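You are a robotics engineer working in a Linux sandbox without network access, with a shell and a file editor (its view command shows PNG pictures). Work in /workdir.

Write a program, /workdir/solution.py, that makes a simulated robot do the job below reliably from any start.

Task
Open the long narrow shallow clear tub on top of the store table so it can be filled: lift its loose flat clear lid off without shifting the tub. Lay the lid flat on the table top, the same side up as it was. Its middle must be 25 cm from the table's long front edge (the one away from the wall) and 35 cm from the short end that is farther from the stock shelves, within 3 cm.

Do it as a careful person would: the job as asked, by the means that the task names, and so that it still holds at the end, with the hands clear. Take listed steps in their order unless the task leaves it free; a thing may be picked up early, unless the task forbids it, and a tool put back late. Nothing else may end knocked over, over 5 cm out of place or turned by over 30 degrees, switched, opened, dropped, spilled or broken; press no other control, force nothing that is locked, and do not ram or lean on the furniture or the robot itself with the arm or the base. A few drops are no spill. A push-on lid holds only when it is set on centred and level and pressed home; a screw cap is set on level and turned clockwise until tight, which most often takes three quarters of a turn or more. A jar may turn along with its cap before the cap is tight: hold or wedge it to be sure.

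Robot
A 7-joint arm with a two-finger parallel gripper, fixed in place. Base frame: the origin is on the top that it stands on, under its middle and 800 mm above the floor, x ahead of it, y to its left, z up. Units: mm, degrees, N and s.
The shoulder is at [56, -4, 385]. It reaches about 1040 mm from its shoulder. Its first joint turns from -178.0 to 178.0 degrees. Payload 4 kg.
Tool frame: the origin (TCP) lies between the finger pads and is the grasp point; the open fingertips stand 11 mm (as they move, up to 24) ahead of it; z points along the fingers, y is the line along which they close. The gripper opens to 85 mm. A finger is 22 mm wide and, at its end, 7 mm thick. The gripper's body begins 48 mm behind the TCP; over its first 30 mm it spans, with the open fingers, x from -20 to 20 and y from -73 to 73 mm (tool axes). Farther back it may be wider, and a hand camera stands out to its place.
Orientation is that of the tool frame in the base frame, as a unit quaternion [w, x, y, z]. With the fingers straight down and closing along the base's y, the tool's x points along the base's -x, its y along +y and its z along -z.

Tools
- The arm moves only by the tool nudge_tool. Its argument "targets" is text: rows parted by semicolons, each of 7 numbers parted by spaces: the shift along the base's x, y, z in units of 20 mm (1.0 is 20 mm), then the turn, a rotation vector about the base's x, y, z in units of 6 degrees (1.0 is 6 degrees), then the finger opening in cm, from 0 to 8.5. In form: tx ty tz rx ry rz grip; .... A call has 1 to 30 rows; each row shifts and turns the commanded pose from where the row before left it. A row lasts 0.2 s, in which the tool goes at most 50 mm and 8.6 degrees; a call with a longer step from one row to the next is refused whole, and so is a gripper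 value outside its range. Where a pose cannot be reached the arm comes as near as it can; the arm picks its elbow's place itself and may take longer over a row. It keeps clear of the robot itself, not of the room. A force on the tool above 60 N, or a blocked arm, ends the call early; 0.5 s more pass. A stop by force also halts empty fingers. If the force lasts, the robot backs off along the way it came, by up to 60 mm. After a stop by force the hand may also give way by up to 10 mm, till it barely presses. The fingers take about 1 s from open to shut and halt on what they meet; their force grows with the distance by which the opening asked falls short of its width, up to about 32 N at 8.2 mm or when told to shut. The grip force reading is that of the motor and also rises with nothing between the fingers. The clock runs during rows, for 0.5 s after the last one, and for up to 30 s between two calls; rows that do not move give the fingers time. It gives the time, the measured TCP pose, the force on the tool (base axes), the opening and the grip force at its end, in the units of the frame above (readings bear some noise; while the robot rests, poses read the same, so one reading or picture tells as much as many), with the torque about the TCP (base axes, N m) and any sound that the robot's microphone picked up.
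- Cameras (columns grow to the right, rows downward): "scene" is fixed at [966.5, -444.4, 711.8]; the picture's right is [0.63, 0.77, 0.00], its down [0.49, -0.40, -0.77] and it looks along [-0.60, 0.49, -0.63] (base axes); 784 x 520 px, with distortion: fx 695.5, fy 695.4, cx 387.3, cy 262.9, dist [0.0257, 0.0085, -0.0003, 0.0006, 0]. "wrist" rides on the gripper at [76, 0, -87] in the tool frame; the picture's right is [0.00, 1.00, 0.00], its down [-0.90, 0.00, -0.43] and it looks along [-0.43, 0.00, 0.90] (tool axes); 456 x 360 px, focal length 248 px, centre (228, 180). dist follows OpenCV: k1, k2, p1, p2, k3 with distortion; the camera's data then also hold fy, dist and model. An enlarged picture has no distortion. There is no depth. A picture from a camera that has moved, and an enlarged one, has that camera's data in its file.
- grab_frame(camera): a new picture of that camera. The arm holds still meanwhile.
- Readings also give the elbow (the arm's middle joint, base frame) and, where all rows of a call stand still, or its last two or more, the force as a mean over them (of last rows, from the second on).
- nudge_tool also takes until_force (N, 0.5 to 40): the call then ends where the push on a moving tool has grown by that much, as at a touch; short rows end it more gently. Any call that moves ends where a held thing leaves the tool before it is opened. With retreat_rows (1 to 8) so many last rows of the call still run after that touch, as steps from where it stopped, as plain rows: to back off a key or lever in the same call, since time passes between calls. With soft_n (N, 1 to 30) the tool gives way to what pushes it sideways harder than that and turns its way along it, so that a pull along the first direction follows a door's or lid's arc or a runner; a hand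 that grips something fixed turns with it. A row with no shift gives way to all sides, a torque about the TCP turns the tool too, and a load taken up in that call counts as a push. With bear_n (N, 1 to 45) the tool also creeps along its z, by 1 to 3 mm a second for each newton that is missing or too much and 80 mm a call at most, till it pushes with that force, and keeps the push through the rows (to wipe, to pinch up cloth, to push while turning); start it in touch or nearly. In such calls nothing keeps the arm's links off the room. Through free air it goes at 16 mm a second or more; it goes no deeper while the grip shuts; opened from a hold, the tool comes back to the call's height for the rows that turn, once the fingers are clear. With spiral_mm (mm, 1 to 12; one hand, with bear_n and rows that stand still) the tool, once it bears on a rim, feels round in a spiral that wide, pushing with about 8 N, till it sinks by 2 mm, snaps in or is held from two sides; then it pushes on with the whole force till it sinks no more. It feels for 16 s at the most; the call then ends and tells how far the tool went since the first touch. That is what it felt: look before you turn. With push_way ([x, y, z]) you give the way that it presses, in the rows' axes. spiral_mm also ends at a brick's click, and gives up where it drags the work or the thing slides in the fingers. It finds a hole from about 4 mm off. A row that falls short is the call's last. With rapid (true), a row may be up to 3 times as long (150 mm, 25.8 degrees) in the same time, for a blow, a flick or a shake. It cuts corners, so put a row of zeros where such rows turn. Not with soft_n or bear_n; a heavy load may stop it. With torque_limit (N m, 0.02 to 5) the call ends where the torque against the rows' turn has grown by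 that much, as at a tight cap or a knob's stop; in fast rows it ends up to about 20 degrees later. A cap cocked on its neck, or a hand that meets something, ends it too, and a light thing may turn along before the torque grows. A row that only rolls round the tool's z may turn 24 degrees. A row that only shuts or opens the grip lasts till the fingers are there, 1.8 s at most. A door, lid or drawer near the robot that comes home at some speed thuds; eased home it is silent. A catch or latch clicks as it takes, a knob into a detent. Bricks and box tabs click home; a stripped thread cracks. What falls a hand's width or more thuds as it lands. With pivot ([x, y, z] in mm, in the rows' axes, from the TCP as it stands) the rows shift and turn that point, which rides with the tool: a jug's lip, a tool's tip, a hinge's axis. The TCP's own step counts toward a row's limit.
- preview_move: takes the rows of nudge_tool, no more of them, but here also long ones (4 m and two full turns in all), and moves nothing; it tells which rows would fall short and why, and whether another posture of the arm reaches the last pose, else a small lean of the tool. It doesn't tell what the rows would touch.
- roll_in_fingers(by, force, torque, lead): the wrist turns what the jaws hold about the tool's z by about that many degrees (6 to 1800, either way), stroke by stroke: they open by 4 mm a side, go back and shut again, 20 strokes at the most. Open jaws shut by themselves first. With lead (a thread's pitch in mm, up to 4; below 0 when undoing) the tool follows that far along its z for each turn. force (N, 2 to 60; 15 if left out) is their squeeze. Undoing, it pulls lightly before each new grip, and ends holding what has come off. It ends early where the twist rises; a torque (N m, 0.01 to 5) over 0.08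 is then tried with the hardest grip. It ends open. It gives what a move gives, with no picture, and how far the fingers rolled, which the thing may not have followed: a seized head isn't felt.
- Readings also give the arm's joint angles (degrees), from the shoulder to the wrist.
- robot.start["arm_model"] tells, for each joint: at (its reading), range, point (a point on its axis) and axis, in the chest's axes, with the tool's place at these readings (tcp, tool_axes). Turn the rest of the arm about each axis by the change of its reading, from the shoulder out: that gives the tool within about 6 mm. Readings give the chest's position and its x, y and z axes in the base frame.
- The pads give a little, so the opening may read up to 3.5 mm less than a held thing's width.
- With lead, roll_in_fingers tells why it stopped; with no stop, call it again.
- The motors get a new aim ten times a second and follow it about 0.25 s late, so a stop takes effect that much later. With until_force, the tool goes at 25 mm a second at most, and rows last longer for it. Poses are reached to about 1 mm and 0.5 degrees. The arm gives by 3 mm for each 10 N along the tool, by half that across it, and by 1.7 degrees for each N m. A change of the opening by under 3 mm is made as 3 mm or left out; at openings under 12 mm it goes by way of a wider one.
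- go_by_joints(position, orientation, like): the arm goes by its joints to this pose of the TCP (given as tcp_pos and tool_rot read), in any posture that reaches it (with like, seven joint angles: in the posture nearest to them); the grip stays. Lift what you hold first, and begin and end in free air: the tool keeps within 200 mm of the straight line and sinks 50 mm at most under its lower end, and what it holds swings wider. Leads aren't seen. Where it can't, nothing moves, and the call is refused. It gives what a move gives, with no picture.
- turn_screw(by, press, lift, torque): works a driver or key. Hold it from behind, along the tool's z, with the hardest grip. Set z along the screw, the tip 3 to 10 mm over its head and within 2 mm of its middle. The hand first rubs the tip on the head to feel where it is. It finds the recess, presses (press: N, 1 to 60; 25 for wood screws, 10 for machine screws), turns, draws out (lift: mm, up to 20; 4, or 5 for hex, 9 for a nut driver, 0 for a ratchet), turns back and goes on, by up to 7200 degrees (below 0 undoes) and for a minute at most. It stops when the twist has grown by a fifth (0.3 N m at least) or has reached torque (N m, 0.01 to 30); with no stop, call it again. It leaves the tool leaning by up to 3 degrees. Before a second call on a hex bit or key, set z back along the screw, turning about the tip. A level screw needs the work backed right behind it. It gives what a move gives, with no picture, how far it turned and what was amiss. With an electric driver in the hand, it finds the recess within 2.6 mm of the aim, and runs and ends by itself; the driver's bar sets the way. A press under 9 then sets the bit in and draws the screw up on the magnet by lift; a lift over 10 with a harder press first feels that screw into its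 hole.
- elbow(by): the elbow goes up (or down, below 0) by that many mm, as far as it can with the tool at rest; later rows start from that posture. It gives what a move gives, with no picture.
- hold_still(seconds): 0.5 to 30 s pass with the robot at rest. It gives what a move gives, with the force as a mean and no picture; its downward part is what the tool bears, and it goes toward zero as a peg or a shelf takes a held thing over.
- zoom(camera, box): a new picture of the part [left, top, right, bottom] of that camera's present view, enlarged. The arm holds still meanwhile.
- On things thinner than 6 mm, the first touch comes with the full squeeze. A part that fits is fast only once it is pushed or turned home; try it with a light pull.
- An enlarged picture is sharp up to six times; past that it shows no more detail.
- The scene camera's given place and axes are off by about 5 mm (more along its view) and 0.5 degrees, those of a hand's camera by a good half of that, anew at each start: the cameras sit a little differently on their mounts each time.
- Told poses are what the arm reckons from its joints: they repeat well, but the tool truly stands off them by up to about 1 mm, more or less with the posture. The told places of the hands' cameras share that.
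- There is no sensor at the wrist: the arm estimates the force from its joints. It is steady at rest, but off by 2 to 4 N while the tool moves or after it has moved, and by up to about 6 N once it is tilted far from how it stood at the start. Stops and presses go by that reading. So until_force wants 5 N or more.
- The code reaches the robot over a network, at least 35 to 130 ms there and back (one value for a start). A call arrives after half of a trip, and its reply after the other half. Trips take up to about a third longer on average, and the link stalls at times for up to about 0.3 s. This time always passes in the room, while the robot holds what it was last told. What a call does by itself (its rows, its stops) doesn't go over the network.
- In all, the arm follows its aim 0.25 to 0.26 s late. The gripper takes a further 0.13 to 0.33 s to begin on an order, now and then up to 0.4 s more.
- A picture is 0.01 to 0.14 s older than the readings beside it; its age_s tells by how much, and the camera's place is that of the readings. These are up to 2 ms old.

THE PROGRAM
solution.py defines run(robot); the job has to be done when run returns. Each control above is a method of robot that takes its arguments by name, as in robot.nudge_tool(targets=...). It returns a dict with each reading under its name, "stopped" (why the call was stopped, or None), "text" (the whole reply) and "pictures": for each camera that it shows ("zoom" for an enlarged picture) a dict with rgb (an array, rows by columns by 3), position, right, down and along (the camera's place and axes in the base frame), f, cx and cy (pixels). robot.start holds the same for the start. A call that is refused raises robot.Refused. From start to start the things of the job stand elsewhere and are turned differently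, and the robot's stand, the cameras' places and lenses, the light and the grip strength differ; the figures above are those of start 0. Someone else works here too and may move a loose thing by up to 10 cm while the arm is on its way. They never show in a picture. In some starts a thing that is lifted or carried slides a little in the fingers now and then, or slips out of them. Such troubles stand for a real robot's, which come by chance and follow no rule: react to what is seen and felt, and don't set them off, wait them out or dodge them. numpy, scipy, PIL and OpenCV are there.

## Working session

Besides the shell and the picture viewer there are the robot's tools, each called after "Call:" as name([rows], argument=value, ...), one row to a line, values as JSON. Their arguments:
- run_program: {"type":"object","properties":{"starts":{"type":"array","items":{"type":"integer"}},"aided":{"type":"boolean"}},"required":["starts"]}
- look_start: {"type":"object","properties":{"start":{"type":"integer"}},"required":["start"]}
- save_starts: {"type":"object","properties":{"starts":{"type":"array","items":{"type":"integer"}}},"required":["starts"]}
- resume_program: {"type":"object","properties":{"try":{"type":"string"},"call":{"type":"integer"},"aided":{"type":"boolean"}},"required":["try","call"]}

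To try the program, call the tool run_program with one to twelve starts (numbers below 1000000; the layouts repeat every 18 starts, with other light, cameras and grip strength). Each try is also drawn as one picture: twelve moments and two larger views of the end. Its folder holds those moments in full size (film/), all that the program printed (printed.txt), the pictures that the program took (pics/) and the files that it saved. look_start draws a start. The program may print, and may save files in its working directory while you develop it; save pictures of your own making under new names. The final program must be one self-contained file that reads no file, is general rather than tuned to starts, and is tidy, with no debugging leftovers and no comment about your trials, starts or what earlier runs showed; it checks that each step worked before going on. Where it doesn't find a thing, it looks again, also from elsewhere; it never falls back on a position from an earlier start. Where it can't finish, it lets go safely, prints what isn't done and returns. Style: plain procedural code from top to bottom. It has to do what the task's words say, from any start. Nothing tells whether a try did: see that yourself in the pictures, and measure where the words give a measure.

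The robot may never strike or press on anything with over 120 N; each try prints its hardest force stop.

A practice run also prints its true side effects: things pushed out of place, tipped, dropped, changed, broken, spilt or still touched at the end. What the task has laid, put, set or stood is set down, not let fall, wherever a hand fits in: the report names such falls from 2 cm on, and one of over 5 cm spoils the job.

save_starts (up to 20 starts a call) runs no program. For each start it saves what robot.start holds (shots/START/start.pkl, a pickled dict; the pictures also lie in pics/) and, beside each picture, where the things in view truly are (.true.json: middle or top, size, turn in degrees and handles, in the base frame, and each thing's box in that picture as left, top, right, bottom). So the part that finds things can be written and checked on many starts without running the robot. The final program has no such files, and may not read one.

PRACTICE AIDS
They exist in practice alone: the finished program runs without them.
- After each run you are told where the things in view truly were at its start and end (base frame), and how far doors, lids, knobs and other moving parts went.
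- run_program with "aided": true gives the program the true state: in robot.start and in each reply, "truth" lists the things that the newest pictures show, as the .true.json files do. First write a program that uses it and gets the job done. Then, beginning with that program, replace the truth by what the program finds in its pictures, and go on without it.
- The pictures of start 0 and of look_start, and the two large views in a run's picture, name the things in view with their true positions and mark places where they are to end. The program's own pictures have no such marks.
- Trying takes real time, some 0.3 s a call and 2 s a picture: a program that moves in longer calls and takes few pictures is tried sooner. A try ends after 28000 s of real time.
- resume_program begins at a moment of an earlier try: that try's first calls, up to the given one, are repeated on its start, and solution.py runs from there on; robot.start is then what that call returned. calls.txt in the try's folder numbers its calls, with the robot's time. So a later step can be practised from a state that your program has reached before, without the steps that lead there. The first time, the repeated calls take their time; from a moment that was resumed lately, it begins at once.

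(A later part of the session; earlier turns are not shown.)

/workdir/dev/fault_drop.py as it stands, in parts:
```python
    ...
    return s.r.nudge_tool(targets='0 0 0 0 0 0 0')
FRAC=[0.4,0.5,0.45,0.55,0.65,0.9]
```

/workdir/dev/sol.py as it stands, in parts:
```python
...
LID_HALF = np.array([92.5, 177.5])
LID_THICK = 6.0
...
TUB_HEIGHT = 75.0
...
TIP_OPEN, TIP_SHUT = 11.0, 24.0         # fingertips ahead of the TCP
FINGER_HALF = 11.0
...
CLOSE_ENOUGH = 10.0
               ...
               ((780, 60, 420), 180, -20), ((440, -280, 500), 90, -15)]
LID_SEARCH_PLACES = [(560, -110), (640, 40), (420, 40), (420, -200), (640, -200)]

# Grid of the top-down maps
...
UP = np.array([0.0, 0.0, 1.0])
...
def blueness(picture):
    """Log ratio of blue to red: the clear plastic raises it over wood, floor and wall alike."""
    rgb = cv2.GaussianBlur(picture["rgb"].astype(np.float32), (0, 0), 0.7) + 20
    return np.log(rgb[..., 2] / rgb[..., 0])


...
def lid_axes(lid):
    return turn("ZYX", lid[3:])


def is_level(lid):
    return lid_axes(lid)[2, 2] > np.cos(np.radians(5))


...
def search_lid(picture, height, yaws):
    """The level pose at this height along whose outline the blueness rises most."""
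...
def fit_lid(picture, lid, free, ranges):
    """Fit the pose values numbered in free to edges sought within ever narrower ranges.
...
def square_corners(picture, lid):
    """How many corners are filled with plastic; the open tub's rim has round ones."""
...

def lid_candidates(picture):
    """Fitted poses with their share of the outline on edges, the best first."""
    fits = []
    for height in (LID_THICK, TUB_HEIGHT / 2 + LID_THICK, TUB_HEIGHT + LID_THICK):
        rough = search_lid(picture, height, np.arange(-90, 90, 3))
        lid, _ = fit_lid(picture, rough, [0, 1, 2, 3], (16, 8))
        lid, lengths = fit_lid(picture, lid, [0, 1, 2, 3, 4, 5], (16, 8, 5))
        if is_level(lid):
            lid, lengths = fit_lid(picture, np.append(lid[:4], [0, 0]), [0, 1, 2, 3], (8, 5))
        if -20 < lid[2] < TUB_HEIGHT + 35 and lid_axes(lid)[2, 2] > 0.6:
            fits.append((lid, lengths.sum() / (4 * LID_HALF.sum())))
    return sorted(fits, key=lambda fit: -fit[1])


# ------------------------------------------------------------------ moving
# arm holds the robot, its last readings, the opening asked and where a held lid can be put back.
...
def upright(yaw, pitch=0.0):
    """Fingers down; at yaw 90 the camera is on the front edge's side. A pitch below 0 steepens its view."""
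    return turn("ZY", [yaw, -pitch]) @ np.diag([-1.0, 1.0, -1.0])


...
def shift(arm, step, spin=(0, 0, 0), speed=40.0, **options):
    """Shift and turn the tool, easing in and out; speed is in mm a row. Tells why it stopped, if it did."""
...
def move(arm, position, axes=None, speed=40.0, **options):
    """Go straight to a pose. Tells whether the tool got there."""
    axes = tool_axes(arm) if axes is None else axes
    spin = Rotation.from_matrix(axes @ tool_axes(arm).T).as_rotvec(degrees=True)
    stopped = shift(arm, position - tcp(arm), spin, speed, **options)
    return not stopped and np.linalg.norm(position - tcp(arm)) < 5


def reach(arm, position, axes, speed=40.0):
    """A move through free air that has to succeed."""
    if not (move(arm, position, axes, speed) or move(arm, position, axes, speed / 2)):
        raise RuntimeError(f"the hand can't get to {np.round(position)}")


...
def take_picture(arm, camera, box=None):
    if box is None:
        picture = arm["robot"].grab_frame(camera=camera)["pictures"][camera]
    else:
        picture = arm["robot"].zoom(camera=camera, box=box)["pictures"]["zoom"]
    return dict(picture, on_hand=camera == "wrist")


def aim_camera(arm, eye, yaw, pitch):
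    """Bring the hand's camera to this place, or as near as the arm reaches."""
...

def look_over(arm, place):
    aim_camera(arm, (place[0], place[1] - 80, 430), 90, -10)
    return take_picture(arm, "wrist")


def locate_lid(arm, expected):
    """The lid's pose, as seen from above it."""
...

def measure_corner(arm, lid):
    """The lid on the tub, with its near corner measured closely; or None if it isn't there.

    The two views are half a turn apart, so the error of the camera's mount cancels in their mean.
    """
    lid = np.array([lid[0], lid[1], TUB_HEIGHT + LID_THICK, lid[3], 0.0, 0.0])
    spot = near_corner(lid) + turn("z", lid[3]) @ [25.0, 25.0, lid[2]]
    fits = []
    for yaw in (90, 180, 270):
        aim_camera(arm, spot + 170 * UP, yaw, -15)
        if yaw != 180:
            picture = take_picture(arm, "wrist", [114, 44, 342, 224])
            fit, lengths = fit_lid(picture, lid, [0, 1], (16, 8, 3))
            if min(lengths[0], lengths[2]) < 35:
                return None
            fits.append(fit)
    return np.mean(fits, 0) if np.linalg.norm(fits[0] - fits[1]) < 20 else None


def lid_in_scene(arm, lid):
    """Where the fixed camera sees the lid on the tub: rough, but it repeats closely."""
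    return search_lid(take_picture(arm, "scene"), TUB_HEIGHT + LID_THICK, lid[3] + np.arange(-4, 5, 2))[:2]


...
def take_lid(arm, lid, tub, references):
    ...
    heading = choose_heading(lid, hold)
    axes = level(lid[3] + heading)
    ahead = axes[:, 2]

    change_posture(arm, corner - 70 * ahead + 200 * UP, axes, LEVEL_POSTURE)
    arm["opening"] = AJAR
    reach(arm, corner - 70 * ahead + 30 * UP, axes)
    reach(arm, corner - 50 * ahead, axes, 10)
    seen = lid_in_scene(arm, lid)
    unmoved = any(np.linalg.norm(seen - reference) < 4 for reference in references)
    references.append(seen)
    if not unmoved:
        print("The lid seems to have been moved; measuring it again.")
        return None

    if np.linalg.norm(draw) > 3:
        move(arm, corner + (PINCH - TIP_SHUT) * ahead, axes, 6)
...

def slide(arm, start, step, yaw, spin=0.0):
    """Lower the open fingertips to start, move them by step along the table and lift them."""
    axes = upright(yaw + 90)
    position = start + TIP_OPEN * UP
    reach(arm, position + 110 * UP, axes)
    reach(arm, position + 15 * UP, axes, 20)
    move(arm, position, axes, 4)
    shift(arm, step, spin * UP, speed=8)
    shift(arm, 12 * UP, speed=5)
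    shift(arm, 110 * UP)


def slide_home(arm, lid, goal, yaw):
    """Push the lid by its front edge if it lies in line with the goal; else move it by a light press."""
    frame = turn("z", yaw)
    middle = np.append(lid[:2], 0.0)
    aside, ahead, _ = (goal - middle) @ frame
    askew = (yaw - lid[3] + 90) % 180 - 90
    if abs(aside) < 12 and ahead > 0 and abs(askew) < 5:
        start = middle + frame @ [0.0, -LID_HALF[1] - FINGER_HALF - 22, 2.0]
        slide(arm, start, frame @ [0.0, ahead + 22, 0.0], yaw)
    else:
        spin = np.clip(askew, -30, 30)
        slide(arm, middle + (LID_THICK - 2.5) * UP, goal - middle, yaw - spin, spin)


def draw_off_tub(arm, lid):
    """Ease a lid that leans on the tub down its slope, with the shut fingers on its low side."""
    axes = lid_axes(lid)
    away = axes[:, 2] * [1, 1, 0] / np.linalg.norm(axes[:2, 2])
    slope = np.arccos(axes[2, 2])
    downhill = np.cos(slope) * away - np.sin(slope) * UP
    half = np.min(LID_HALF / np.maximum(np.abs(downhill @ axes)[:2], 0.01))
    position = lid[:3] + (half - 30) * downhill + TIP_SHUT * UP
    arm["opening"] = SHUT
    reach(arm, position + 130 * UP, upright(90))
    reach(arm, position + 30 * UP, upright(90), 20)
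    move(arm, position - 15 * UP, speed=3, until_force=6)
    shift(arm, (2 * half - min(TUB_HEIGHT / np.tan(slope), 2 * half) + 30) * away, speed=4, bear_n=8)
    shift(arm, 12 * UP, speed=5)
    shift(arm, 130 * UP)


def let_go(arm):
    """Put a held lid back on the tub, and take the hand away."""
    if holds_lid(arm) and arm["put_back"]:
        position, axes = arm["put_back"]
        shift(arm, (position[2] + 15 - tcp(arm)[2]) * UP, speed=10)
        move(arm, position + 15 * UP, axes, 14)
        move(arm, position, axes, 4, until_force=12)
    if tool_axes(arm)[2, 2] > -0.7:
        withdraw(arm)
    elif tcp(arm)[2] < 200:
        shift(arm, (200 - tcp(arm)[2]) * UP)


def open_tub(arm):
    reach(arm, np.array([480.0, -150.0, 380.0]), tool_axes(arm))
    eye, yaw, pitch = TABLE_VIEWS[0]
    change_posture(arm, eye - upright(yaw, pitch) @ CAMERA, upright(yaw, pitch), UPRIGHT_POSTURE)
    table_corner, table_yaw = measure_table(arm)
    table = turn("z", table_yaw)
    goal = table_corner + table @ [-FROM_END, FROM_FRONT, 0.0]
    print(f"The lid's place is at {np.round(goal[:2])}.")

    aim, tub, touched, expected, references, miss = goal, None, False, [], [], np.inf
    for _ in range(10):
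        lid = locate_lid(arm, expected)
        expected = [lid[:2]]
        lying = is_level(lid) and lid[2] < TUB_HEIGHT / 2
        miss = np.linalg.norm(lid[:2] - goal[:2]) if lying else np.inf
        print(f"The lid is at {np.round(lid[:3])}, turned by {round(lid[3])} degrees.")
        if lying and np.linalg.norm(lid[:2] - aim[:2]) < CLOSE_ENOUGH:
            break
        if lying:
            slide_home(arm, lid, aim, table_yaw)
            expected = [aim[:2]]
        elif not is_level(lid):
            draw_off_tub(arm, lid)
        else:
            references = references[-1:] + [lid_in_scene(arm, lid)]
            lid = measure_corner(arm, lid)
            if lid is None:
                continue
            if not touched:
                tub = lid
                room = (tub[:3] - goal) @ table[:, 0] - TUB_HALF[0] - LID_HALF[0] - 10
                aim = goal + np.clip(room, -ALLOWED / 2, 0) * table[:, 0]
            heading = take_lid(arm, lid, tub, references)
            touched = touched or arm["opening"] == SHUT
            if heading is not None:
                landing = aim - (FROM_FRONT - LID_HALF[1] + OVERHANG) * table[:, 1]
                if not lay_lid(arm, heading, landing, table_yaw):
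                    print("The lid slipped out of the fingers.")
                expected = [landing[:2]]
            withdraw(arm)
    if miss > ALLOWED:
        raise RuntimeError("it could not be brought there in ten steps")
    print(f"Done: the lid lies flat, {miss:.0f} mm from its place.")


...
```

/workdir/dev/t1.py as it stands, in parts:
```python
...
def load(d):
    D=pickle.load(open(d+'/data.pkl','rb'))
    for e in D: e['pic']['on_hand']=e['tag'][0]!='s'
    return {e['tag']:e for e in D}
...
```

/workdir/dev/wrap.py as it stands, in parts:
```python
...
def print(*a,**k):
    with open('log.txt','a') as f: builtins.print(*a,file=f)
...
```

Call:
run_program(starts=[0,1,2,3,4,5,8,9,10,13,15,16], aided=true)

```text
start 0: the program ran to its end; ended at 283 s after 108 calls; force stops 0; side effects: tub a lid doesn't lie flat; tub lid was let fall 3 cm into its place; picture: runs/012_start0/film.png
truly, at the start (base frame, mm): tub lid middle [650.0, 26.0, 78.0], turned 180.0 degrees; store table top [300.0, -52.0, 0.0], turned 0.0 degrees
truly, at the end (base frame, mm): tub lid middle [491.0, -90.0, 43.0], turned 180.0 degrees; store table top [300.0, -52.0, 0.0], turned 0.0 degrees; clear tub middle [651.0, 25.0, 38.0], turned 180.0 degrees

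start 1: the program ran to its end; ended at 127 s after 56 calls; force stops 0; side effects: none; picture: runs/012_start1/film.png
truly, at the start (base frame, mm): tub lid middle [650.0, -75.0, 78.0], turned 180.0 degrees; store table top [300.0, -52.0, 0.0], turned 0.0 degrees; clear tub middle [650.0, -75.0, 38.0], turned 180.0 degrees
truly, at the end (base frame, mm): tub lid middle [422.0, -1.0, 3.0], turned -179.0 degrees; store table top [300.0, -52.0, 0.0], turned 0.0 degrees; clear tub middle [650.0, -75.0, 38.0], turned -180.0 degrees

start 2: the program ran to its end; ended at 143 s after 58 calls; force stops 0; side effects: none; picture: runs/012_start2/film.png
truly, at the start (base frame, mm): tub lid middle [650.0, 5.0, 78.0], turned 180.0 degrees; store table top [300.0, -2.0, 0.0], turned 0.0 degrees; clear tub middle [650.0, 5.0, 38.0], turned 180.0 degrees
truly, at the end (base frame, mm): tub lid middle [424.0, 48.0, 3.0], turned -179.0 degrees; store table top [300.0, -2.0, 0.0], turned 0.0 degrees; clear tub middle [650.0, 5.0, 38.0], turned 180.0 degrees

start 3: the program ran to its end; ended at 111 s after 46 calls; force stops 0; side effects: none; picture: runs/012_start3/film.png
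truly, at the start (base frame, mm): tub lid middle [628.0, 0.0, 78.0], turned 180.0 degrees; store table top [250.0, -52.0, 0.0], turned 0.0 degrees; clear tub middle [628.0, 0.0, 38.0], turned 180.0 degrees
truly, at the end (base frame, mm): tub lid middle [374.0, -3.0, 3.0], turned 179.0 degrees; store table top [250.0, -52.0, 0.0], turned 0.0 degrees; clear tub middle [628.0, 0.0, 38.0], turned -180.0 degrees

start 4: the program ran to its end; ended at 110 s after 47 calls; force stops 0; side effects: none; picture: runs/012_start4/film.png
truly, at the start (base frame, mm): tub lid middle [694.0, 50.0, 78.0], turned 180.0 degrees; store table top [300.0, -2.0, 0.0], turned 0.0 degrees
truly, at the end (base frame, mm): tub lid middle [421.0, 47.0, 3.0], turned 179.0 degrees; store table top [300.0, -2.0, 0.0], turned 0.0 degrees; clear tub middle [694.0, 50.0, 38.0], turned 180.0 degrees

start 5: the program ran to its end; ended at 144 s after 64 calls; force stops 0; side effects: none; picture: runs/012_start5/film.png
truly, at the start (base frame, mm): tub lid middle [650.0, -108.0, 78.0], turned 180.0 degrees; store table top [300.0, -52.0, 0.0], turned 0.0 degrees; clear tub middle [650.0, -108.0, 38.0], turned 180.0 degrees
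truly, at the end (base frame, mm): tub lid middle [419.0, -1.0, 3.0], turned -179.0 degrees; store table top [300.0, -52.0, 0.0], turned 0.0 degrees; clear tub middle [650.0, -108.0, 38.0], turned 180.0 degrees

start 8: the program ran to its end; ended at 280 s after 110 calls; force stops 0; side effects: tub a lid doesn't lie flat; tub lid was let fall 3 cm into its place; picture: runs/012_start8/film.png
truly, at the start (base frame, mm): tub lid middle [650.0, -72.0, 78.0], turned 180.0 degrees; store table top [300.0, -52.0, 0.0], turned 0.0 degrees; clear tub middle [650.0, -72.0, 38.0], turned 180.0 degrees
truly, at the end (base frame, mm): tub lid middle [485.0, -170.0, 41.0], turned 180.0 degrees; store table top [300.0, -52.0, 0.0], turned 0.0 degrees; clear tub middle [651.0, -72.0, 38.0], turned 180.0 degrees

start 9: the program ran to its end; ended at 141 s after 61 calls; force stops 0; side effects: none; picture: runs/012_start9/film.png
truly, at the start (base frame, mm): tub lid middle [650.0, 34.0, 78.0], turned 180.0 degrees; store table top [300.0, -52.0, 0.0], turned 0.0 degrees; clear tub middle [650.0, 34.0, 38.0], turned 180.0 degrees
truly, at the end (base frame, mm): tub lid middle [427.0, -1.0, 3.0], turned -179.0 degrees; store table top [300.0, -52.0, 0.0], turned 0.0 degrees; clear tub middle [650.0, 34.0, 38.0], turned -180.0 degrees

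start 10: the program ran to its end; ended at 110 s after 49 calls; force stops 0; side effects: none; picture: runs/012_start10/film.png
truly, at the start (base frame, mm): tub lid middle [691.0, 0.0, 78.0], turned 180.0 degrees; store table top [300.0, -52.0, 0.0], turned 0.0 degrees; clear tub middle [691.0, 0.0, 38.0], turned 180.0 degrees
truly, at the end (base frame, mm): tub lid middle [422.0, -3.0, 3.0], turned -180.0 degrees; store table top [300.0, -52.0, 0.0], turned 0.0 degrees; clear tub middle [691.0, 0.0, 38.0], turned -180.0 degrees

start 13: the program ran to its end; ended at 125 s after 50 calls; force stops 0; side effects: none; picture: runs/012_start13/film.png
truly, at the start (base frame, mm): tub lid middle [650.0, 171.0, 78.0], turned 180.0 degrees; store table top [300.0, 48.0, 0.0], turned 0.0 degrees; clear tub middle [650.0, 171.0, 38.0], turned 180.0 degrees
truly, at the end (base frame, mm): tub lid middle [425.0, 96.0, 3.0], turned -180.0 degrees; store table top [300.0, 48.0, 0.0], turned 0.0 degrees; clear tub middle [650.0, 171.0, 38.0], turned -180.0 degrees

start 15: the program ran to its end; ended at 261 s after 111 calls; force stops 0; side effects: none; picture: runs/012_start15/film.png
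truly, at the start (base frame, mm): tub lid middle [711.0, 100.0, 78.0], turned 180.0 degrees; store table top [300.0, 48.0, 0.0], turned 0.0 degrees; clear tub middle [711.0, 100.0, 38.0], turned 180.0 degrees
truly, at the end (base frame, mm): tub lid middle [435.0, 94.0, 3.0], turned -180.0 degrees; clear tub middle [711.0, 100.0, 38.0], turned 180.0 degrees

start 16: the program ran to its end; ended at 112 s after 50 calls; force stops 0; side effects: none; picture: runs/012_start16/film.png
truly, at the start (base frame, mm): tub lid middle [650.0, 105.0, 78.0], turned 180.0 degrees; store table top [300.0, -2.0, 0.0], turned 0.0 degrees; clear tub middle [650.0, 105.0, 38.0], turned 180.0 degrees
truly, at the end (base frame, mm): tub lid middle [426.0, 44.0, 3.0], turned -180.0 degrees; store table top [300.0, -2.0, 0.0], turned 0.0 degrees; clear tub middle [650.0, 105.0, 38.0], turned 180.0 degrees
```

```bash
cd /workdir && for d in runs/012_*; do echo == $d; grep -v '^  #' $d/log.txt | cut -c1-100; grep -A1 INJECT $d/log.txt | tail -1 | cut -c1-120; done 2>&1 | head -150
```

```text
== runs/012_start0
The lid's place is at [421.   0.].
The lid is at [647.  28.  83.], turned by 0 degrees.
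INJECT drop at 0.4 /workdir/runs/012_start0
The lid slipped out of the fingers.
The lid is at [489. -88.  48.], turned by 0 degrees.
The lid is at [489. -88.  48.], turned by 0 degrees.
The lid is at [488. -88.  48.], turned by 0 degrees.
The lid is at [488. -89.  48.], turned by 0 degrees.
The lid is at [488. -89.  48.], turned by 0 degrees.
The lid is at [488. -88.  48.], turned by 0 degrees.
The lid is at [487. -88.  48.], turned by 0 degrees.
The lid is at [487. -88.  48.], turned by 0 degrees.
The lid is at [487. -89.  48.], turned by 0 degrees.
Not done: the lid isn't at its place, because it could not be brought there in ten steps.
  #26 nudge_tool lay_lid lid ([493.0, -90.0, 43.0], 180.0, 26) tub ([650.0, 26.0], 180.0) t 61 p [416.5, -297.0, 110.1] 
== runs/012_start1
The lid's place is at [422.   0.].
The lid is at [651. -74.  76.], turned by 0 degrees.
INJECT drop at 0.5 /workdir/runs/012_start1
The lid slipped out of the fingers.
The lid is at [ 479. -171.   39.], turned by 0 degrees.
The lid is at [ 435. -168.    1.], turned by 3 degrees.
The lid is at [422.  -1.   1.], turned by 1 degrees.
Done: the lid lies flat, 1 mm from its place.
  #28 nudge_tool lay_lid lid ([479.0, -174.0, 40.0], 180.0, 24) tub ([650.0, -75.0], -180.0) t 66 p [393.5, -360.4, 109.
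== runs/012_start10
The lid's place is at [426.  -2.].
The lid is at [696.   1.  81.], turned by 0 degrees.
INJECT drop at 0.65 /workdir/runs/012_start10
The lid is at [ 444. -121.    5.], turned by 0 degrees.
The lid is at [426.  -3.   6.], turned by 0 degrees.
Done: the lid lies flat, 1 mm from its place.
  #29 nudge_tool lay_lid lid ([481.0, -155.0, 108.0], 180.0, 0) tub ([691.0, 0.0], 180.0) t 68 p [389.2, -335.3, 109.7] 
== runs/012_start13
The lid's place is at [423.  97.].
The lid is at [650. 171.  75.], turned by 0 degrees.
INJECT drop at 0.5 /workdir/runs/012_start13
The lid slipped out of the fingers.
The lid is at [476.  -6.   2.], turned by 2 degrees.
The lid is at [424.  96.   2.], turned by 0 degrees.
Done: the lid lies flat, 1 mm from its place.
  #31 nudge_tool lay_lid lid ([476.0, -6.0, 3.0], -178.0, 0) tub ([650.0, 171.0], 180.0) t 85 p [392.6, -188.4, 110.1] F
== runs/012_start15
The lid's place is at [425.  93.].
The lid is at [713.  98.  80.], turned by 0 degrees.
INJECT drop at 0.55 /workdir/runs/012_start15
The lid is at [436. -25.   5.], turned by 0 degrees.
The lid is at [436.  90.   5.], turned by 0 degrees.
The lid is at [436.  90.   5.], turned by 0 degrees.
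The lid is at [435.  91.   5.], turned by 0 degrees.
The lid is at [435.  91.   5.], turned by 0 degrees.
The lid is at [435.  91.   5.], turned by 0 degrees.
The lid is at [436.  91.   5.], turned by 0 degrees.
The lid is at [435.  90.   5.], turned by 0 degrees.
The lid is at [435.  91.   5.], turned by 0 degrees.
Done: the lid lies flat, 11 mm from its place.
  #29 nudge_tool lay_lid lid ([506.0, -47.0, 108.0], -179.0, 1) tub ([711.0, 100.0], 180.0) t 78 p [416.1, -229.4, 109.5
== runs/012_start16
The lid's place is at [422.  45.].
The lid is at [651. 103.  77.], turned by 0 degrees.
INJECT drop at 0.65 /workdir/runs/012_start16
The lid is at [430. -88.   4.], turned by -1 degrees.
The lid is at [426.  41.   4.], turned by 0 degrees.
Done: the lid lies flat, 5 mm from its place.
  #29 nudge_tool lay_lid lid ([455.0, -97.0, 106.0], 180.0, 1) tub ([650.0, 105.0], 180.0) t 67 p [368.7, -265.4, 109.3]
== runs/012_start2
The lid's place is at [427.  42.].
The lid is at [653.   1.  83.], turned by 0 degrees.
INJECT drop at 0.45 /workdir/runs/012_start2
The lid slipped out of the fingers.
The lid is at [ 476. -110.    9.], turned by 1 degrees.
The lid is at [427.  42.   8.], turned by 1 degrees.
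Done: the lid lies flat, 1 mm from its place.
  #38 nudge_tool lay_lid lid ([472.0, -104.0, 3.0], -180.0, 0) tub ([650.0, 5.0], 180.0) t 102 p [410.8, -296.2, 109.3] 
== runs/012_start3
The lid's place is at [377.   0.].
The lid is at [633.   3.  73.], turned by 0 degrees.
INJECT drop at 0.55 /workdir/runs/012_start3
The lid slipped out of the fingers.
The lid is at [ 457. -119.   -2.], turned by 0 degrees.
The lid is at [379.  -2.  -1.], turned by -1 degrees.
Done: the lid lies flat, 2 mm from its place.
  #27 nudge_tool lay_lid lid ([452.0, -120.0, 3.0], 180.0, 0) tub ([628.0, 0.0], -180.0) t 71 p [352.0, -326.6, 110.1] F
== runs/012_start4
The lid's place is at [422.  48.].
The lid is at [696.  50.  78.], turned by 0 degrees.
INJECT drop at 0.65 /workdir/runs/012_start4
The lid is at [447. -65.   3.], turned by -2 degrees.
The lid is at [422.  45.   3.], turned by -1 degrees.
Done: the lid lies flat, 2 mm from its place.
  #27 nudge_tool lay_lid lid ([481.0, -101.0, 98.0], 178.0, 3) tub ([694.0, 50.0], 180.0) t 66 p [379.1, -287.4, 109.1] 
== runs/012_start5
The lid's place is at [423.  -2.].
The lid is at [ 653. -109.   83.], turned by 0 degrees.
INJECT drop at 0.9 /workdir/runs/012_start5
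The lid slipped out of the fingers.
The lid is at [ 420. -188.    9.], turned by -1 degrees.
The lid is at [413.  -3.   8.], turned by 1 degrees.
The lid is at [412.  -2.   8.], turned by 1 degrees.
The lid is at [421.  -2.   8.], turned by 1 degrees.
Done: the lid lies flat, 1 mm from its place.
  #28 nudge_tool lay_lid lid ([418.0, -187.0, 3.0], 179.0, 0) tub ([650.0, -108.0], 180.0) t 68 p [311.2, -375.1, 109.3]
== runs/012_start8
The lid's place is at [425.  -3.].
The lid is at [653. -71.  80.], turned by 0 degrees.
INJECT drop at 0.45 /workdir/runs/012_start8
The lid slipped out of the fingers.
The lid is at [ 488. -169.   47.], turned by 1 degrees.
The lid is at [ 489. -170.   47.], turned by 1 degrees.
The lid is at [ 488. -169.   47.], turned by 1 degrees.
The lid is at [ 488. -169.   47.], turned by 1 degrees.
The lid is at [ 487. -169.   47.], turned by 1 degrees.
The lid is at [ 487. -169.   46.], turned by 1 degrees.
The lid is at [ 487. -169.   46.], turned by 1 degrees.
The lid is at [ 486. -170.   46.], turned by 1 degrees.
The lid is at [ 486. -169.   46.], turned by 1 degrees.
Not done: the lid isn't at its place, because it could not be brought there in ten steps.
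  #28 nudge_tool lay_lid lid ([487.0, -170.0, 42.0], 180.0, 25) tub ([650.0, -72.0], -180.0) t 68 p [411.2, -358.8, 108.
== runs/012_start9
The lid's place is at [425.  -8.].
The lid is at [649.  28.  86.], turned by 0 degrees.
INJECT drop at 0.55 /workdir/runs/012_start9
The lid slipped out of the fingers.
The lid is at [ 482. -124.   38.], turned by 1 degrees.
The lid is at [ 483. -124.   35.], turned by 0 degrees.
The lid is at [ 469. -121.   13.], turned by 2 degrees.
The lid is at [425.  -8.  13.], turned by 1 degrees.
Done: the lid lies flat, 1 mm from its place.
  #26 nudge_tool lay_lid lid ([478.0, -109.0, 40.0], -177.0, 24) tub ([650.0, 34.0], 180.0) t 62 p [394.4, -310.1, 109.4
```

```bash
cd /workdir && grep draw_off runs/012_start0/log.txt | head -8 | cut -c1-300; echo; grep draw_off runs/012_start9/log.txt | head -14 | cut -c1-300
cat > /tmp/t3.py <<'EOF'
import sys,pickle,numpy as np,cv2
sys.path.insert(0,'/workdir/dev'); import sol
D=pickle.load(open('/workdir/runs/012_start2/data.pkl','rb'))
ims=[]
for d in D:
    if d['tag']=='look_over':
        p=dict(d['pic'],on_hand=True)
        print(d['n'],d['truth']['tub lid']['centre'])
        for l,s in sol.lid_candidates(p): print('   ',np.round(l,1),round(s,2),sol.square_corners(p,l))
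        b=sol.blueness(p); b=np.clip((b+0.7)*255/0.8,0,255).astype(np.uint8)
        ims.append(np.vstack([p['rgb'][...,::-1],cv2.cvtColor(b,cv2.COLOR_GRAY2BGR)]))
cv2.imwrite('/tmp/m.png',np.hstack([ims[0],ims[1],ims[6]]))
EOF
python /tmp/t3.py
```

```text
  #35 nudge_tool draw_off_tub lid ([493.0, -90.0, 43.0], 180.0, 26) tub ([650.0, 26.0], 180.0) t 85 p [433.4, -88.6, 173.9] F [-1.5, 0.3, -0.3] w 0.0 J [-28, 32, -19, 115, 18, 34, -94] 
  #36 nudge_tool draw_off_tub lid ([493.0, -90.0, 43.0], 180.0, 26) tub ([650.0, 26.0], 180.0) t 87 p [433.5, -89.3, 73.3] F [-3.0, -1.4, -0.8] w 0.0 J [-20, 45, -9, 118, 22, 17, -98] 
  #37 nudge_tool draw_off_tub lid ([493.0, -90.0, 43.0], 180.0, 26) tub ([650.0, 26.0], 180.0) t 91 p [433.3, -89.1, 43.7] F [1.0, 0.8, -0.6] w 0.0 J [-18, 49, -6, 118, 23, 13, -98] STOP stopped in row 17: the force on the tool changed by as much as was asked; the commanded pose now lies on the row'
  #38 nudge_tool draw_off_tub lid ([493.0, -90.0, 43.0], 180.0, 26) tub ([650.0, 26.0], 180.0) t 98 p [369.0, -89.5, 24.0] F [4.4, 1.9, 7.8] w 0.0 J [-15, 51, 1, 130, 23, -3, -97] 
  #39 nudge_tool draw_off_tub lid ([493.0, -90.0, 43.0], 180.0, 26) tub ([650.0, 26.0], 180.0) t 99 p [364.4, -89.5, 31.6] F [-1.5, -0.4, -1.8] w 0.0 J [-16, 49, 0, 131, 23, -1, -97] 
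  #40 nudge_tool draw_off_tub lid ([493.0, -90.0, 43.0], 180.0, 26) tub ([650.0, 26.0], 180.0) t 101 p [364.1, -89.1, 161.9] F [-1.1, -0.7, -3.1] w 0.0 J [-28, 28, -16, 129, 18, 24, -92] 
  #43 nudge_tool draw_off_tub lid ([493.0, -90.0, 43.0], 180.0, 26) tub ([650.0, 26.0], 180.0) t 108 p [433.5, -88.6, 173.6] F [-1.7, 0.6, 0.7] w 0.0 J [-26, 32, -17, 116, 17, 34, -93] 
  #44 nudge_tool draw_off_tub lid ([493.0, -90.0, 43.0], 180.0, 26) tub ([650.0, 26.0], 180.0) t 110 p [432.5, -88.9, 73.5] F [-1.5, 3.5, -1.9] w 0.0 J [-19, 45, -8, 119, 21, 16, -96] 

  #35 nudge_tool draw_off_tub lid ([478.0, -109.0, 40.0], -177.0, 24) tub ([650.0, 34.0], 180.0) t 86 p [420.2, -148.7, 172.6] F [1.7, 0.9, 0.7] w 0.0 J [-35, 32, -17, 115, 15, 34, -82] 
  #36 nudge_tool draw_off_tub lid ([478.0, -109.0, 40.0], -177.0, 24) tub ([650.0, 34.0], 180.0) t 88 p [421.6, -147.2, 73.6] F [1.7, -0.3, -0.5] w 0.0 J [-28, 45, -9, 117, 21, 17, -88] 
  #37 nudge_tool draw_off_tub lid ([478.0, -109.0, 40.0], -177.0, 24) tub ([650.0, 34.0], 180.0) t 92 p [422.2, -147.7, 43.9] F [2.8, 1.3, 0.1] w 0.0 J [-27, 49, -6, 117, 21, 13, -88] STOP stopped in row 17: the force on the tool changed by as much as was asked; the commanded pose now lies on the ro
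  #38 nudge_tool draw_off_tub lid ([478.0, -109.0, 40.0], -177.0, 24) tub ([650.0, 34.0], -180.0) t 95 p [394.3, -158.4, 31.3] F [1.4, -0.6, 3.9] w 0.0 J [-28, 50, -4, 121, 23, 8, -86] 
  #39 nudge_tool draw_off_tub lid ([478.0, -110.0, 40.0], -177.0, 24) tub ([650.0, 34.0], -180.0) t 97 p [393.8, -158.5, 41.1] F [0.0, 1.0, -0.9] w 0.0 J [-29, 49, -4, 121, 22, 9, -86] 
  #40 nudge_tool draw_off_tub lid ([478.0, -110.0, 40.0], -177.0, 24) tub ([650.0, 34.0], -180.0) t 98 p [393.8, -158.2, 171.8] F [1.9, 0.8, 0.1] w 0.0 J [-37, 30, -16, 119, 16, 31, -80] 
  #43 nudge_tool draw_off_tub lid ([478.0, -110.0, 40.0], -177.0, 24) tub ([650.0, 34.0], -180.0) t 106 p [420.4, -151.7, 171.5] F [2.4, 1.1, -0.2] w 0.0 J [-34, 32, -16, 115, 16, 34, -82] 
  #44 nudge_tool draw_off_tub lid ([478.0, -110.0, 40.0], -177.0, 24) tub ([650.0, 34.0], -180.0) t 108 p [420.3, -151.9, 71.4] F [1.6, 0.0, -0.2] w 0.0 J [-29, 45, -9, 117, 21, 18, -87] 
  #45 nudge_tool draw_off_tub lid ([478.0, -110.0, 40.0], -177.0, 24) tub ([650.0, 34.0], -180.0) t 112 p [420.4, -152.3, 42.9] F [1.4, 1.2, 0.8] w 0.0 J [-28, 49, -7, 117, 21, 14, -87] STOP stopped in row 16: the force on the tool changed by as much as was asked; the commanded pose now lies on the 
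  #46 nudge_tool draw_off_tub lid ([473.0, -114.0, 3.0], -178.0, 0) tub ([650.0, 34.0], -180.0) t 115 p [396.1, -163.9, 29.8] F [4.0, 2.6, 7.9] w 0.0 J [-29, 51, -4, 120, 22, 8, -85] 
  #47 nudge_tool draw_off_tub lid ([471.0, -114.0, 3.0], -178.0, 0) tub ([650.0, 34.0], -180.0) t 116 p [393.0, -164.2, 38.1] F [1.2, 1.5, -0.9] w 0.0 J [-30, 49, -5, 120, 22, 10, -85] 
  #48 nudge_tool draw_off_tub lid ([471.0, -114.0, 3.0], -178.0, 0) tub ([650.0, 34.0], -180.0) t 118 p [392.5, -163.9, 168.5] F [2.3, 0.9, 0.0] w 0.0 J [-39, 31, -17, 118, 17, 31, -80] 
8 [650.0, 5.0, 78.0]
10 [650.0, 5.0, 78.0]
    [6.539e+02 2.200e+00 7.960e+01 2.000e-01 0.000e+00 0.000e+00] 0.72 1
    [6.457e+02 2.510e+01 4.290e+01 1.000e-01 0.000e+00 0.000e+00] 0.52 3
12 [650.0, 5.0, 78.0]
14 [650.0, 5.0, 78.0]
    [ 385.8 -314.8   24.8  -89.4    3.5   -3.9] 0.49 3
16 [650.0, 5.0, 78.0]
    [ 3.475e+02 -4.234e+02  7.310e+01  3.000e-01  0.000e+00  0.000e+00] 0.44 0
    [ 4.062e+02 -4.170e+02  3.710e+01 -3.000e-01  0.000e+00  0.000e+00] 0.31 0
    [ 407.  -418.8   41.7   -0.5    0.     0. ] 0.3 0
18 [650.0, 5.0, 78.0]
    [656.6  -2.6  93.1   0.    0.    0. ] 0.4 1
20 [650.0, 5.0, 78.0]
    [6.535e+02 5.000e-01 8.250e+01 2.000e-01 0.000e+00 0.000e+00] 0.93 4
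    [ 6.704e+02 -1.890e+01  1.470e+01  2.000e-01  0.000e+00  0.000e+00] 0.61 3
    [650.8  28.4  67.2   1.6   1.9  -6.2] 0.56 4
44 [472.0, -104.0, 3.0]
    [ 476.  -109.7    8.5    0.5    0.     0. ] 0.9 3
    [482.  -92.8  69.3   0.6   0.    0. ] 0.58 1
    [ 4.807e+02 -1.173e+02  5.170e+01 -4.000e-01  2.300e+00  1.540e+01] 0.51 2
46 [472.0, -104.0, 3.0]
    [ 476.1 -109.6    8.9    0.6    0.     0. ] 0.97 4
    [ 486.5 -125.    53.8    1.6    1.4   -5.8] 0.58 1
55 [424.0, 48.0, 3.0]
    [427.1  41.6   8.2   0.7   0.    0. ] 0.98 4
    [427.1  41.6   8.3   0.7   0.    0. ] 0.98 4
```

View /tmp/m.png

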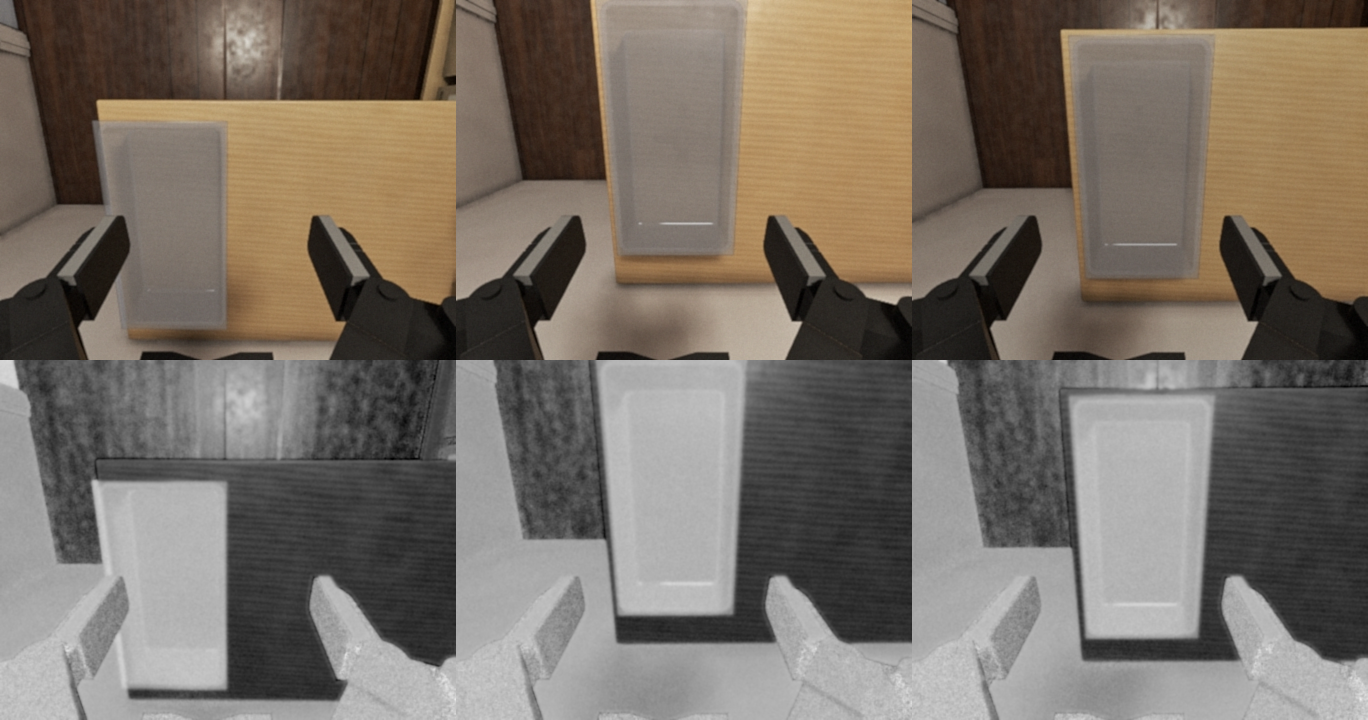

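```bash
cd /workdir && nproc && cat > /tmp/t4.py <<'EOF'
import sys,pickle,glob,numpy as np,cv2
sys.path.insert(0,'/workdir/dev'); import sol
from multiprocessing import Pool
np.set_printoptions(suppress=True,linewidth=200)
def job(f):
    cv2.setNumThreads(1)
    out=[]
    for d in pickle.load(open(f,'rb')):
        if d['tag'] in('look_over','locate_lid') and d['cam']=='wrist':
            p=dict(d['pic'],on_hand=True); t=np.array(d['truth']['tub lid']['centre'])+[0,0,3]
            place=np.array(p['position'][:2])+[0,OFF]
            c=[(np.linalg.norm(l[:2]-t[:2]),l[2]-t[2],s,sol.square_corners(p,l)) for l,s in sol.lid_candidates(p)]
            out.append((f.split('/')[-2],d['n'],t,np.linalg.norm(place-t[:2]),c))
    return out
OFF=float(sys.argv[1])
fs=sorted(sum([glob.glob('/workdir/runs/%s_*/data.pkl'%r) for r in sys.argv[2:]],[]))
with Pool(4) as P: R=sum(P.map(job,fs),[])
pickle.dump(R,open('/tmp/R.pkl','wb'))
good=lambda c: c[0]<15 and abs(c[1])<14
near=[r for r in R if r[3]<50]
print(len(R),len(near))
for name,sel in (('tub',lambda z:z>70),('lean',lambda z:20<z<70),('flat',lambda z:z<20)):
    rr=[r for r in near if sel(r[2][2])]
    print(name,len(rr),'best share sorted',np.round(sorted([r[4][0][2] if r[4] else 0 for r in rr])[:12],2),'corners',np.bincount([r[4][0][3] for r in rr if r[4]]))
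    print('   wrong cand shares',np.round(sorted([c[2] for r in rr for c in r[4] if not good(c)])[-8:],2))
print('best is wrong or none:')
for r in R:
    if not r[4] or not good(r[4][0]): print(r[0],r[1],r[2],round(r[3]),[tuple(np.round(c,2).tolist()) for c in r[4][:2]])
EOF
time python /tmp/t4.py 80 008 011 012 | cut -c1-200
```

```text
2
184 122
tub 35 best share sorted [0.72 0.72 0.81 0.82 0.82 0.83 0.89 0.89 0.9  0.9  0.9  0.92] corners [ 0  2  0  3 30]
   wrong cand shares [0.61 0.61 0.61 0.62 0.62 0.62 0.72 0.8 ]
lean 21 best share sorted [0.73 0.74 0.91 0.92 0.93 0.93 0.94 0.94 0.94 0.94 0.94 0.94] corners [ 0  0  0  2 19]
   wrong cand shares [0.68 0.68 0.68 0.68 0.72 0.73 0.73 0.74]
flat 66 best share sorted [0.88 0.88 0.89 0.9  0.9  0.94 0.94 0.96 0.96 0.96 0.96 0.96] corners [ 0  0  0  5 61]
   wrong cand shares [0.55 0.56 0.56 0.58 0.58 0.58 0.58 0.65]
best is wrong or none:
008_start13 6 [650. 171.  81.] 295 [(454.92, -77.09, 0.6, 2.0)]
008_start13 8 [650. 171.  81.] 456 [(525.11, -58.37, 0.39, 2.0), (546.63, -7.97, 0.28, 0.0)]
008_start15 6 [711. 100.  81.] 258 []
011_start10 6 [691.   0.  81.] 171 []
011_start13 6 [650. 171.  81.] 294 []
011_start15 6 [711. 100.  81.] 259 []
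011_start16 6 [650. 105.  81.] 233 []
011_start2 8 [650.   5.  81.] 147 []
011_start2 12 [650.   5.  81.] 233 []
011_start2 14 [650.   5.  81.] 308 [(426.54, -39.81, 0.49, 2.0)]
011_start2 16 [650.   5.  81.] 427 [(538.01, -8.0, 0.43, 1.0), (496.59, -39.24, 0.35, 1.0)]
011_start4 6 [694.  50.  81.] 209 [(3.77, 18.94, 0.49, 2.0)]
012_start10 6 [691.   0.  81.] 171 []
012_start13 6 [650. 171.  81.] 295 [(442.37, -13.68, 0.45, 2.0)]
012_start13 8 [650. 171.  81.] 443 [(533.72, -50.89, 0.31, 1.0)]
012_start15 6 [711. 100.  81.] 259 []
012_start16 6 [650. 105.  81.] 233 []
012_start2 8 [650.   5.  81.] 147 []
012_start2 12 [650.   5.  81.] 233 []
012_start2 14 [650.   5.  81.] 310 [(414.79, -56.24, 0.49, 3.0)]
012_start2 16 [650.   5.  81.] 415 [(524.43, -7.93, 0.44, 0.0), (487.38, -43.88, 0.31, 0.0)]
012_start4 6 [694.  50.  81.] 209 [(5.83, 27.48, 0.48, 2.0)]
012_start9 34 [ 478. -109.   43.] 7 [(15.55, -4.66, 0.74, 3.0), (15.41, -4.39, 0.73, 3.0)]
012_start9 42 [ 478. -110.   43.] 16 [(15.05, -7.62, 0.73, 3.0), (15.36, -8.13, 0.72, 3.0)]
real	4m39.369s
user	8m24.826s
sys	0m8.049s
```

```bash
cd /workdir/dev && python - <<'EOF'
s=open('sol.py').read()

old=s[s.index('def lid_candidates'):s.index('# ------------------------------------------------------------------ moving')]
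new='''def best_lid(picture):
    """The pose that has the largest share of its outline on edges, and that share."""
    fits = []
    for height in (LID_THICK, TUB_HEIGHT / 2 + LID_THICK, TUB_HEIGHT + LID_THICK):
        rough = search_lid(picture, height, np.arange(-90, 90, 3))
        lid, _ = fit_lid(picture, rough, [0, 1, 2, 3], (16, 8))
        lid, lengths = fit_lid(picture, lid, [0, 1, 2, 3, 4, 5], (16, 8, 5))
        if is_level(lid):
            lid, lengths = fit_lid(picture, np.append(lid[:4], [0, 0]), [0, 1, 2, 3], (8, 5))
        if not (-20 < lid[2] < TUB_HEIGHT + 35 and lid_axes(lid)[2, 2] > 0.6 and lengths.any()):
            lid, lengths = fit_lid(picture, rough, [0, 1, 3], (16, 8, 5))
        fits.append((lid, lengths.sum() / (4 * LID_HALF.sum())))
    return max(fits, key=lambda fit: fit[1])


'''
s=s.replace(old,new)
open('sol.py','w').write(s)
EOF
cat > /tmp/t5.py <<'EOF'
import sys,pickle,glob,json,numpy as np,cv2
sys.path.insert(0,'/workdir/dev'); import sol
from multiprocessing import Pool
np.set_printoptions(suppress=True,linewidth=200)
def job(f):
    cv2.setNumThreads(1)
    out=[]
    D=pickle.load(open(f,'rb'))
    for d in D:
        t=np.array(d['truth']['tub lid']['centre'])+[0,0,3]
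        if d['tag']=='look_over' and d['cam']=='wrist':
            p=dict(d['pic'],on_hand=True)
            off=np.linalg.norm(np.array(p['position'][:2])+[0,80]-t[:2])
            if off>50 and t[2]>70:
                l,s=sol.best_lid(p); print(f.split('/')[-2],d['n'],'off',round(off),'err',np.round(l[:3]-t),round(s,2),flush=True)
for f in sorted(glob.glob('/workdir/shots/*/start.pkl')):
    st=pickle.load(open(f,'rb')); p=dict(st['pictures']['scene'],on_hand=False)
    tj=[x for x in glob.glob(f.replace('start.pkl','pics/*scene*.true.json'))][0]
    T=json.load(open(tj)); T=T if isinstance(T,list) else list(T.values())[0]
    t=[x for x in T if x['name']=='tub lid'][0]['centre']
    l=sol.search_lid(p,81,np.arange(-90,90,3)); print(f.split('/')[-2],np.round(l[:2]-t[:2]),l[3],end=' | ',flush=True)
print()
with Pool(2) as P: P.map(job,sorted(glob.glob('/workdir/runs/012_*/data.pkl')))
EOF
time python /tmp/t5.py
```

```text
Traceback (most recent call last):
  File "/tmp/t5.py", line 20, in <module>
    t=[x for x in T if x['name']=='tub lid'][0]['centre']
                  ^
TypeError: 'float' object is not iterable

real	0m0.567s
user	0m0.577s
sys	0m0.078s
```

```bash
cd /workdir && ls shots/1/pics; head -c 500 shots/1/pics/*scene*.true.json
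```

```text
000_scene.json
000_scene.png
000_scene.true.json
000_wrist.json
000_wrist.png
000_wrist.true.json
{"time_s": 0.0, "things": [{"name": "tub lid", "centre": [650.0, -75.0, 78.0], "size": [185.0, 355.0, 6.0], "yaw": 180.0, "tilt": 0, "foot_top_z": [75.0, 81.0], "box": [424, 105, 603, 229]}, {"name": "store table", "top": [300.0, -52.0, 0.0], "size": [800.0, 340.0], "yaw": 0.0}, {"name": "clear tub", "centre": [650.0, -75.0, 38.0], "size": [170.0, 340.0, 75.0], "yaw": 180.0, "tilt": 0, "foot_top_z": [0.0, 75.0], "box": [429, 111, 597, 240]}]}
```

```bash
cd /workdir && sed -i "s/T=T if isinstance(T,list) else list(T.values())\[0\]/T=T['things']/" /tmp/t5.py && time python /tmp/t5.py
```

```text
0 [12.  6.] 0.0 | 1 [ 0. -8.] 0.0 | 10 [ 4. -5.] 0.0 | 11 [-2. -6.] 0.0 | 12 [-12.   8.] 0.0 | 13 [-15.  -4.] 0.0 | 14 [2. 0.] 0.0 | 15 [2. 5.] 0.0 | 16 [ -5. -10.] 0.0 | 17 [16. 15.] 0.0 | 2 [-15.   0.] 0.0 | 3 [ -0. -18.] 0.0 | 4 [-6.  0.] 0.0 | 5 [2. 3.] 0.0 | 6 [ 0. -4.] 0.0 | 7 [-15.  16.] 0.0 | 8 [ 0. -6.] 0.0 | 9 [-2. -9.] 0.0 | 
Still running in the background as job /tmp/bash_jobs.1000/51fe0f4bcb53 (pid 3487).
```

```bash
kill -- -$(cat /tmp/bash_jobs.1000/51fe0f4bcb53/pid); cd /workdir && python - <<'EOF'
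s=open('/tmp/t5.py').read()
a=s.index("for f in sorted(glob.glob('/workdir/shots"); b=s.index("with Pool")
open('/tmp/t5.py','w').write(s[:a]+s[b:])
EOF
time timeout 400 python /tmp/t5.py
```

```text
012_start10 6 off 171 err [4. 2. 0.] 0.6
012_start0 6 off 163 err [-1.  2.  2.] 0.54
012_start10 8 off 65 err [ 5.  2. -1.] 0.68
012_start1 8 off 96 err [ 2.  1. -4.] 0.76
012_start13 6 off 295 err [-172. -421.  -75.] 0.61
012_start15 6 off 259 err [ 15.  21. -75.] 0.43
012_start13 8 off 443 err [-300. -459.    0.] 0.35
012_start15 8 off 93 err [ 2. -3. -0.] 0.74
012_start13 10 off 131 err [4. 0. 7.] 0.52
012_start16 6 off 233 err [  2.  14. -75.] 0.4
012_start2 8 off 147 err [ 5. -4.  0.] 0.58
012_start16 8 off 65 err [ 1. -2. -2.] 0.82
012_start2 12 off 233 err [ 20.  11. -75.] 0.31
012_start4 6 off 209 err [-4. -5. 27.] 0.48
012_start5 8 off 90 err [ 3. -1.  2.] 0.79
012_start2 14 off 310 err [-361. -322.  -38.] 0.55
012_start2 16 off 415 err [-303. -428.   -8.] 0.44
012_start8 8 off 97 err [ 3. -0.  3.] 0.76
012_start2 18 off 206 err [-13.  18. -75.] 0.45
012_start9 6 off 171 err [ 0. -6.  6.] 0.53
012_start3 6 off 130 err [  4.   2. -13.] 0.59
real	0m30.658s
user	0m55.499s
sys	0m1.361s
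```

```bash
cd /workdir/dev && python - <<'EOF'
s=open('sol.py').read()

old=s[s.index('def look_over'):s.index('def measure_corner')]
new='''def locate_lid(arm, places):
    """The lid's pose as seen from above it. Looks at each place, then where a doubtful sighting lies."""
    for place in places:
        for _ in range(3):
            aim_camera(arm, (place[0], place[1] - 90, 450), 90, -10)
            picture = take_picture(arm, "wrist")
            lid, share = best_lid(picture)
            offset = np.linalg.norm(lid[:2] - place[:2])
            if share > 0.65 and offset < 90 and square_corners(picture, lid) >= 2:
                return lid
            if share < 0.3 or not 10 < offset < 300:
                break
            place = lid
    raise RuntimeError("it was not found")


'''
s=s.replace(old,new)

s=s.replace('''def lid_in_scene(arm, lid):
    """Where the fixed camera sees the lid on the tub: rough, but it repeats closely."""
    return search_lid(take_picture(arm, "scene"), TUB_HEIGHT + LID_THICK, lid[3] + np.arange(-4, 5, 2))[:2]
''','''def lid_in_scene(arm, yaw, spread=4):
    """Where the fixed camera sees the lid on the tub: rough, but it repeats closely."""
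    yaws = yaw + np.arange(-spread, spread + 1, 2)
    return search_lid(take_picture(arm, "scene"), TUB_HEIGHT + LID_THICK, yaws)[:2]
''')
s=s.replace('seen = lid_in_scene(arm, lid)','seen = lid_in_scene(arm, lid[3])').replace('[lid_in_scene(arm, lid)]','[lid_in_scene(arm, lid[3])]')

s=s.replace('''LID_SEARCH_PLACES = [(560, -110), (640, 40), (420, 40), (420, -200), (640, -200)]
''','''# Where to look for the lid, as (from the far end, from the front edge)
LID_SEARCH_PLACES = [(130, 250), (330, 250), (130, 120), (330, 100), (500, 200)]
''')
s=s.replace('''    aim, tub, touched, expected, references, miss = goal, None, False, [], [], np.inf
    for _ in range(10):
        lid = locate_lid(arm, expected)
        expected = [lid[:2]]
''','''    elsewhere = [table_corner + table @ [-from_end, from_front, 0.0] for from_end, from_front in LID_SEARCH_PLACES]
    expected = lid_in_scene(arm, table_yaw, 90)
    aim, tub, touched, references, miss = goal, None, False, [], np.inf
    for _ in range(10):
        lid = expected = locate_lid(arm, [expected] + elsewhere)
''')
s=s.replace('expected = [aim[:2]]','expected = aim').replace('expected = [landing[:2]]','expected = landing')
s=s.replace('if abs(aside) < 12 and ahead > 0 and abs(askew) < 5:','if abs(aside) < CLOSE_ENOUGH < ahead and abs(askew) < 5:')

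old=s[s.index('def draw_off_tub'):s.index('def let_go')]
new='''def push_off_tub(arm, lid):
    """Push a lid that leans on the tub away by its high edge, with the fingertips just over the rim."""
    axes = lid_axes(lid)
    away = np.append(axes[:2, 2], 0.0) / np.linalg.norm(axes[:2, 2])
    extent = np.abs(away @ axes)[:2] @ LID_HALF + FINGER_HALF + 22
    start = np.append(lid[:2], TUB_HEIGHT + 2.5) - extent * away
    slide(arm, start, extent * away, (np.degrees(np.arctan2(away[1], away[0])) - 45) % 180 - 45)


'''
s=s.replace(old,new).replace('draw_off_tub','push_off_tub')

old=s[s.index('def slide('):s.index('def slide_home')]
new='''def slide(arm, start, step, yaw, spin=0.0):
    """Lower the open fingertips to start and, if nothing was in their way, move them by step. Then lift them."""
    axes = upright(yaw + 90)
    position = start + TIP_OPEN * UP
    reach(arm, position + 120 * UP, axes)
    if move(arm, position + 15 * UP, axes, 5, until_force=12):
        move(arm, position, axes, 4)
        shift(arm, step, spin * UP, speed=8)
    shift(arm, 12 * UP, speed=5)
    shift(arm, 110 * UP)


'''
s=s.replace(old,new)
open('sol.py','w').write(s)
EOF
sed -i 's/FRAC=\[0.4,0.5,0.45,0.55,0.65,0.9\]/FRAC=[0.4,0.5,0.45,0.48,0.42,0.38]/' fault_drop.py
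cat sol.py wrap.py fault_drop.py > ../solution.py
```

```text
(no output)
```

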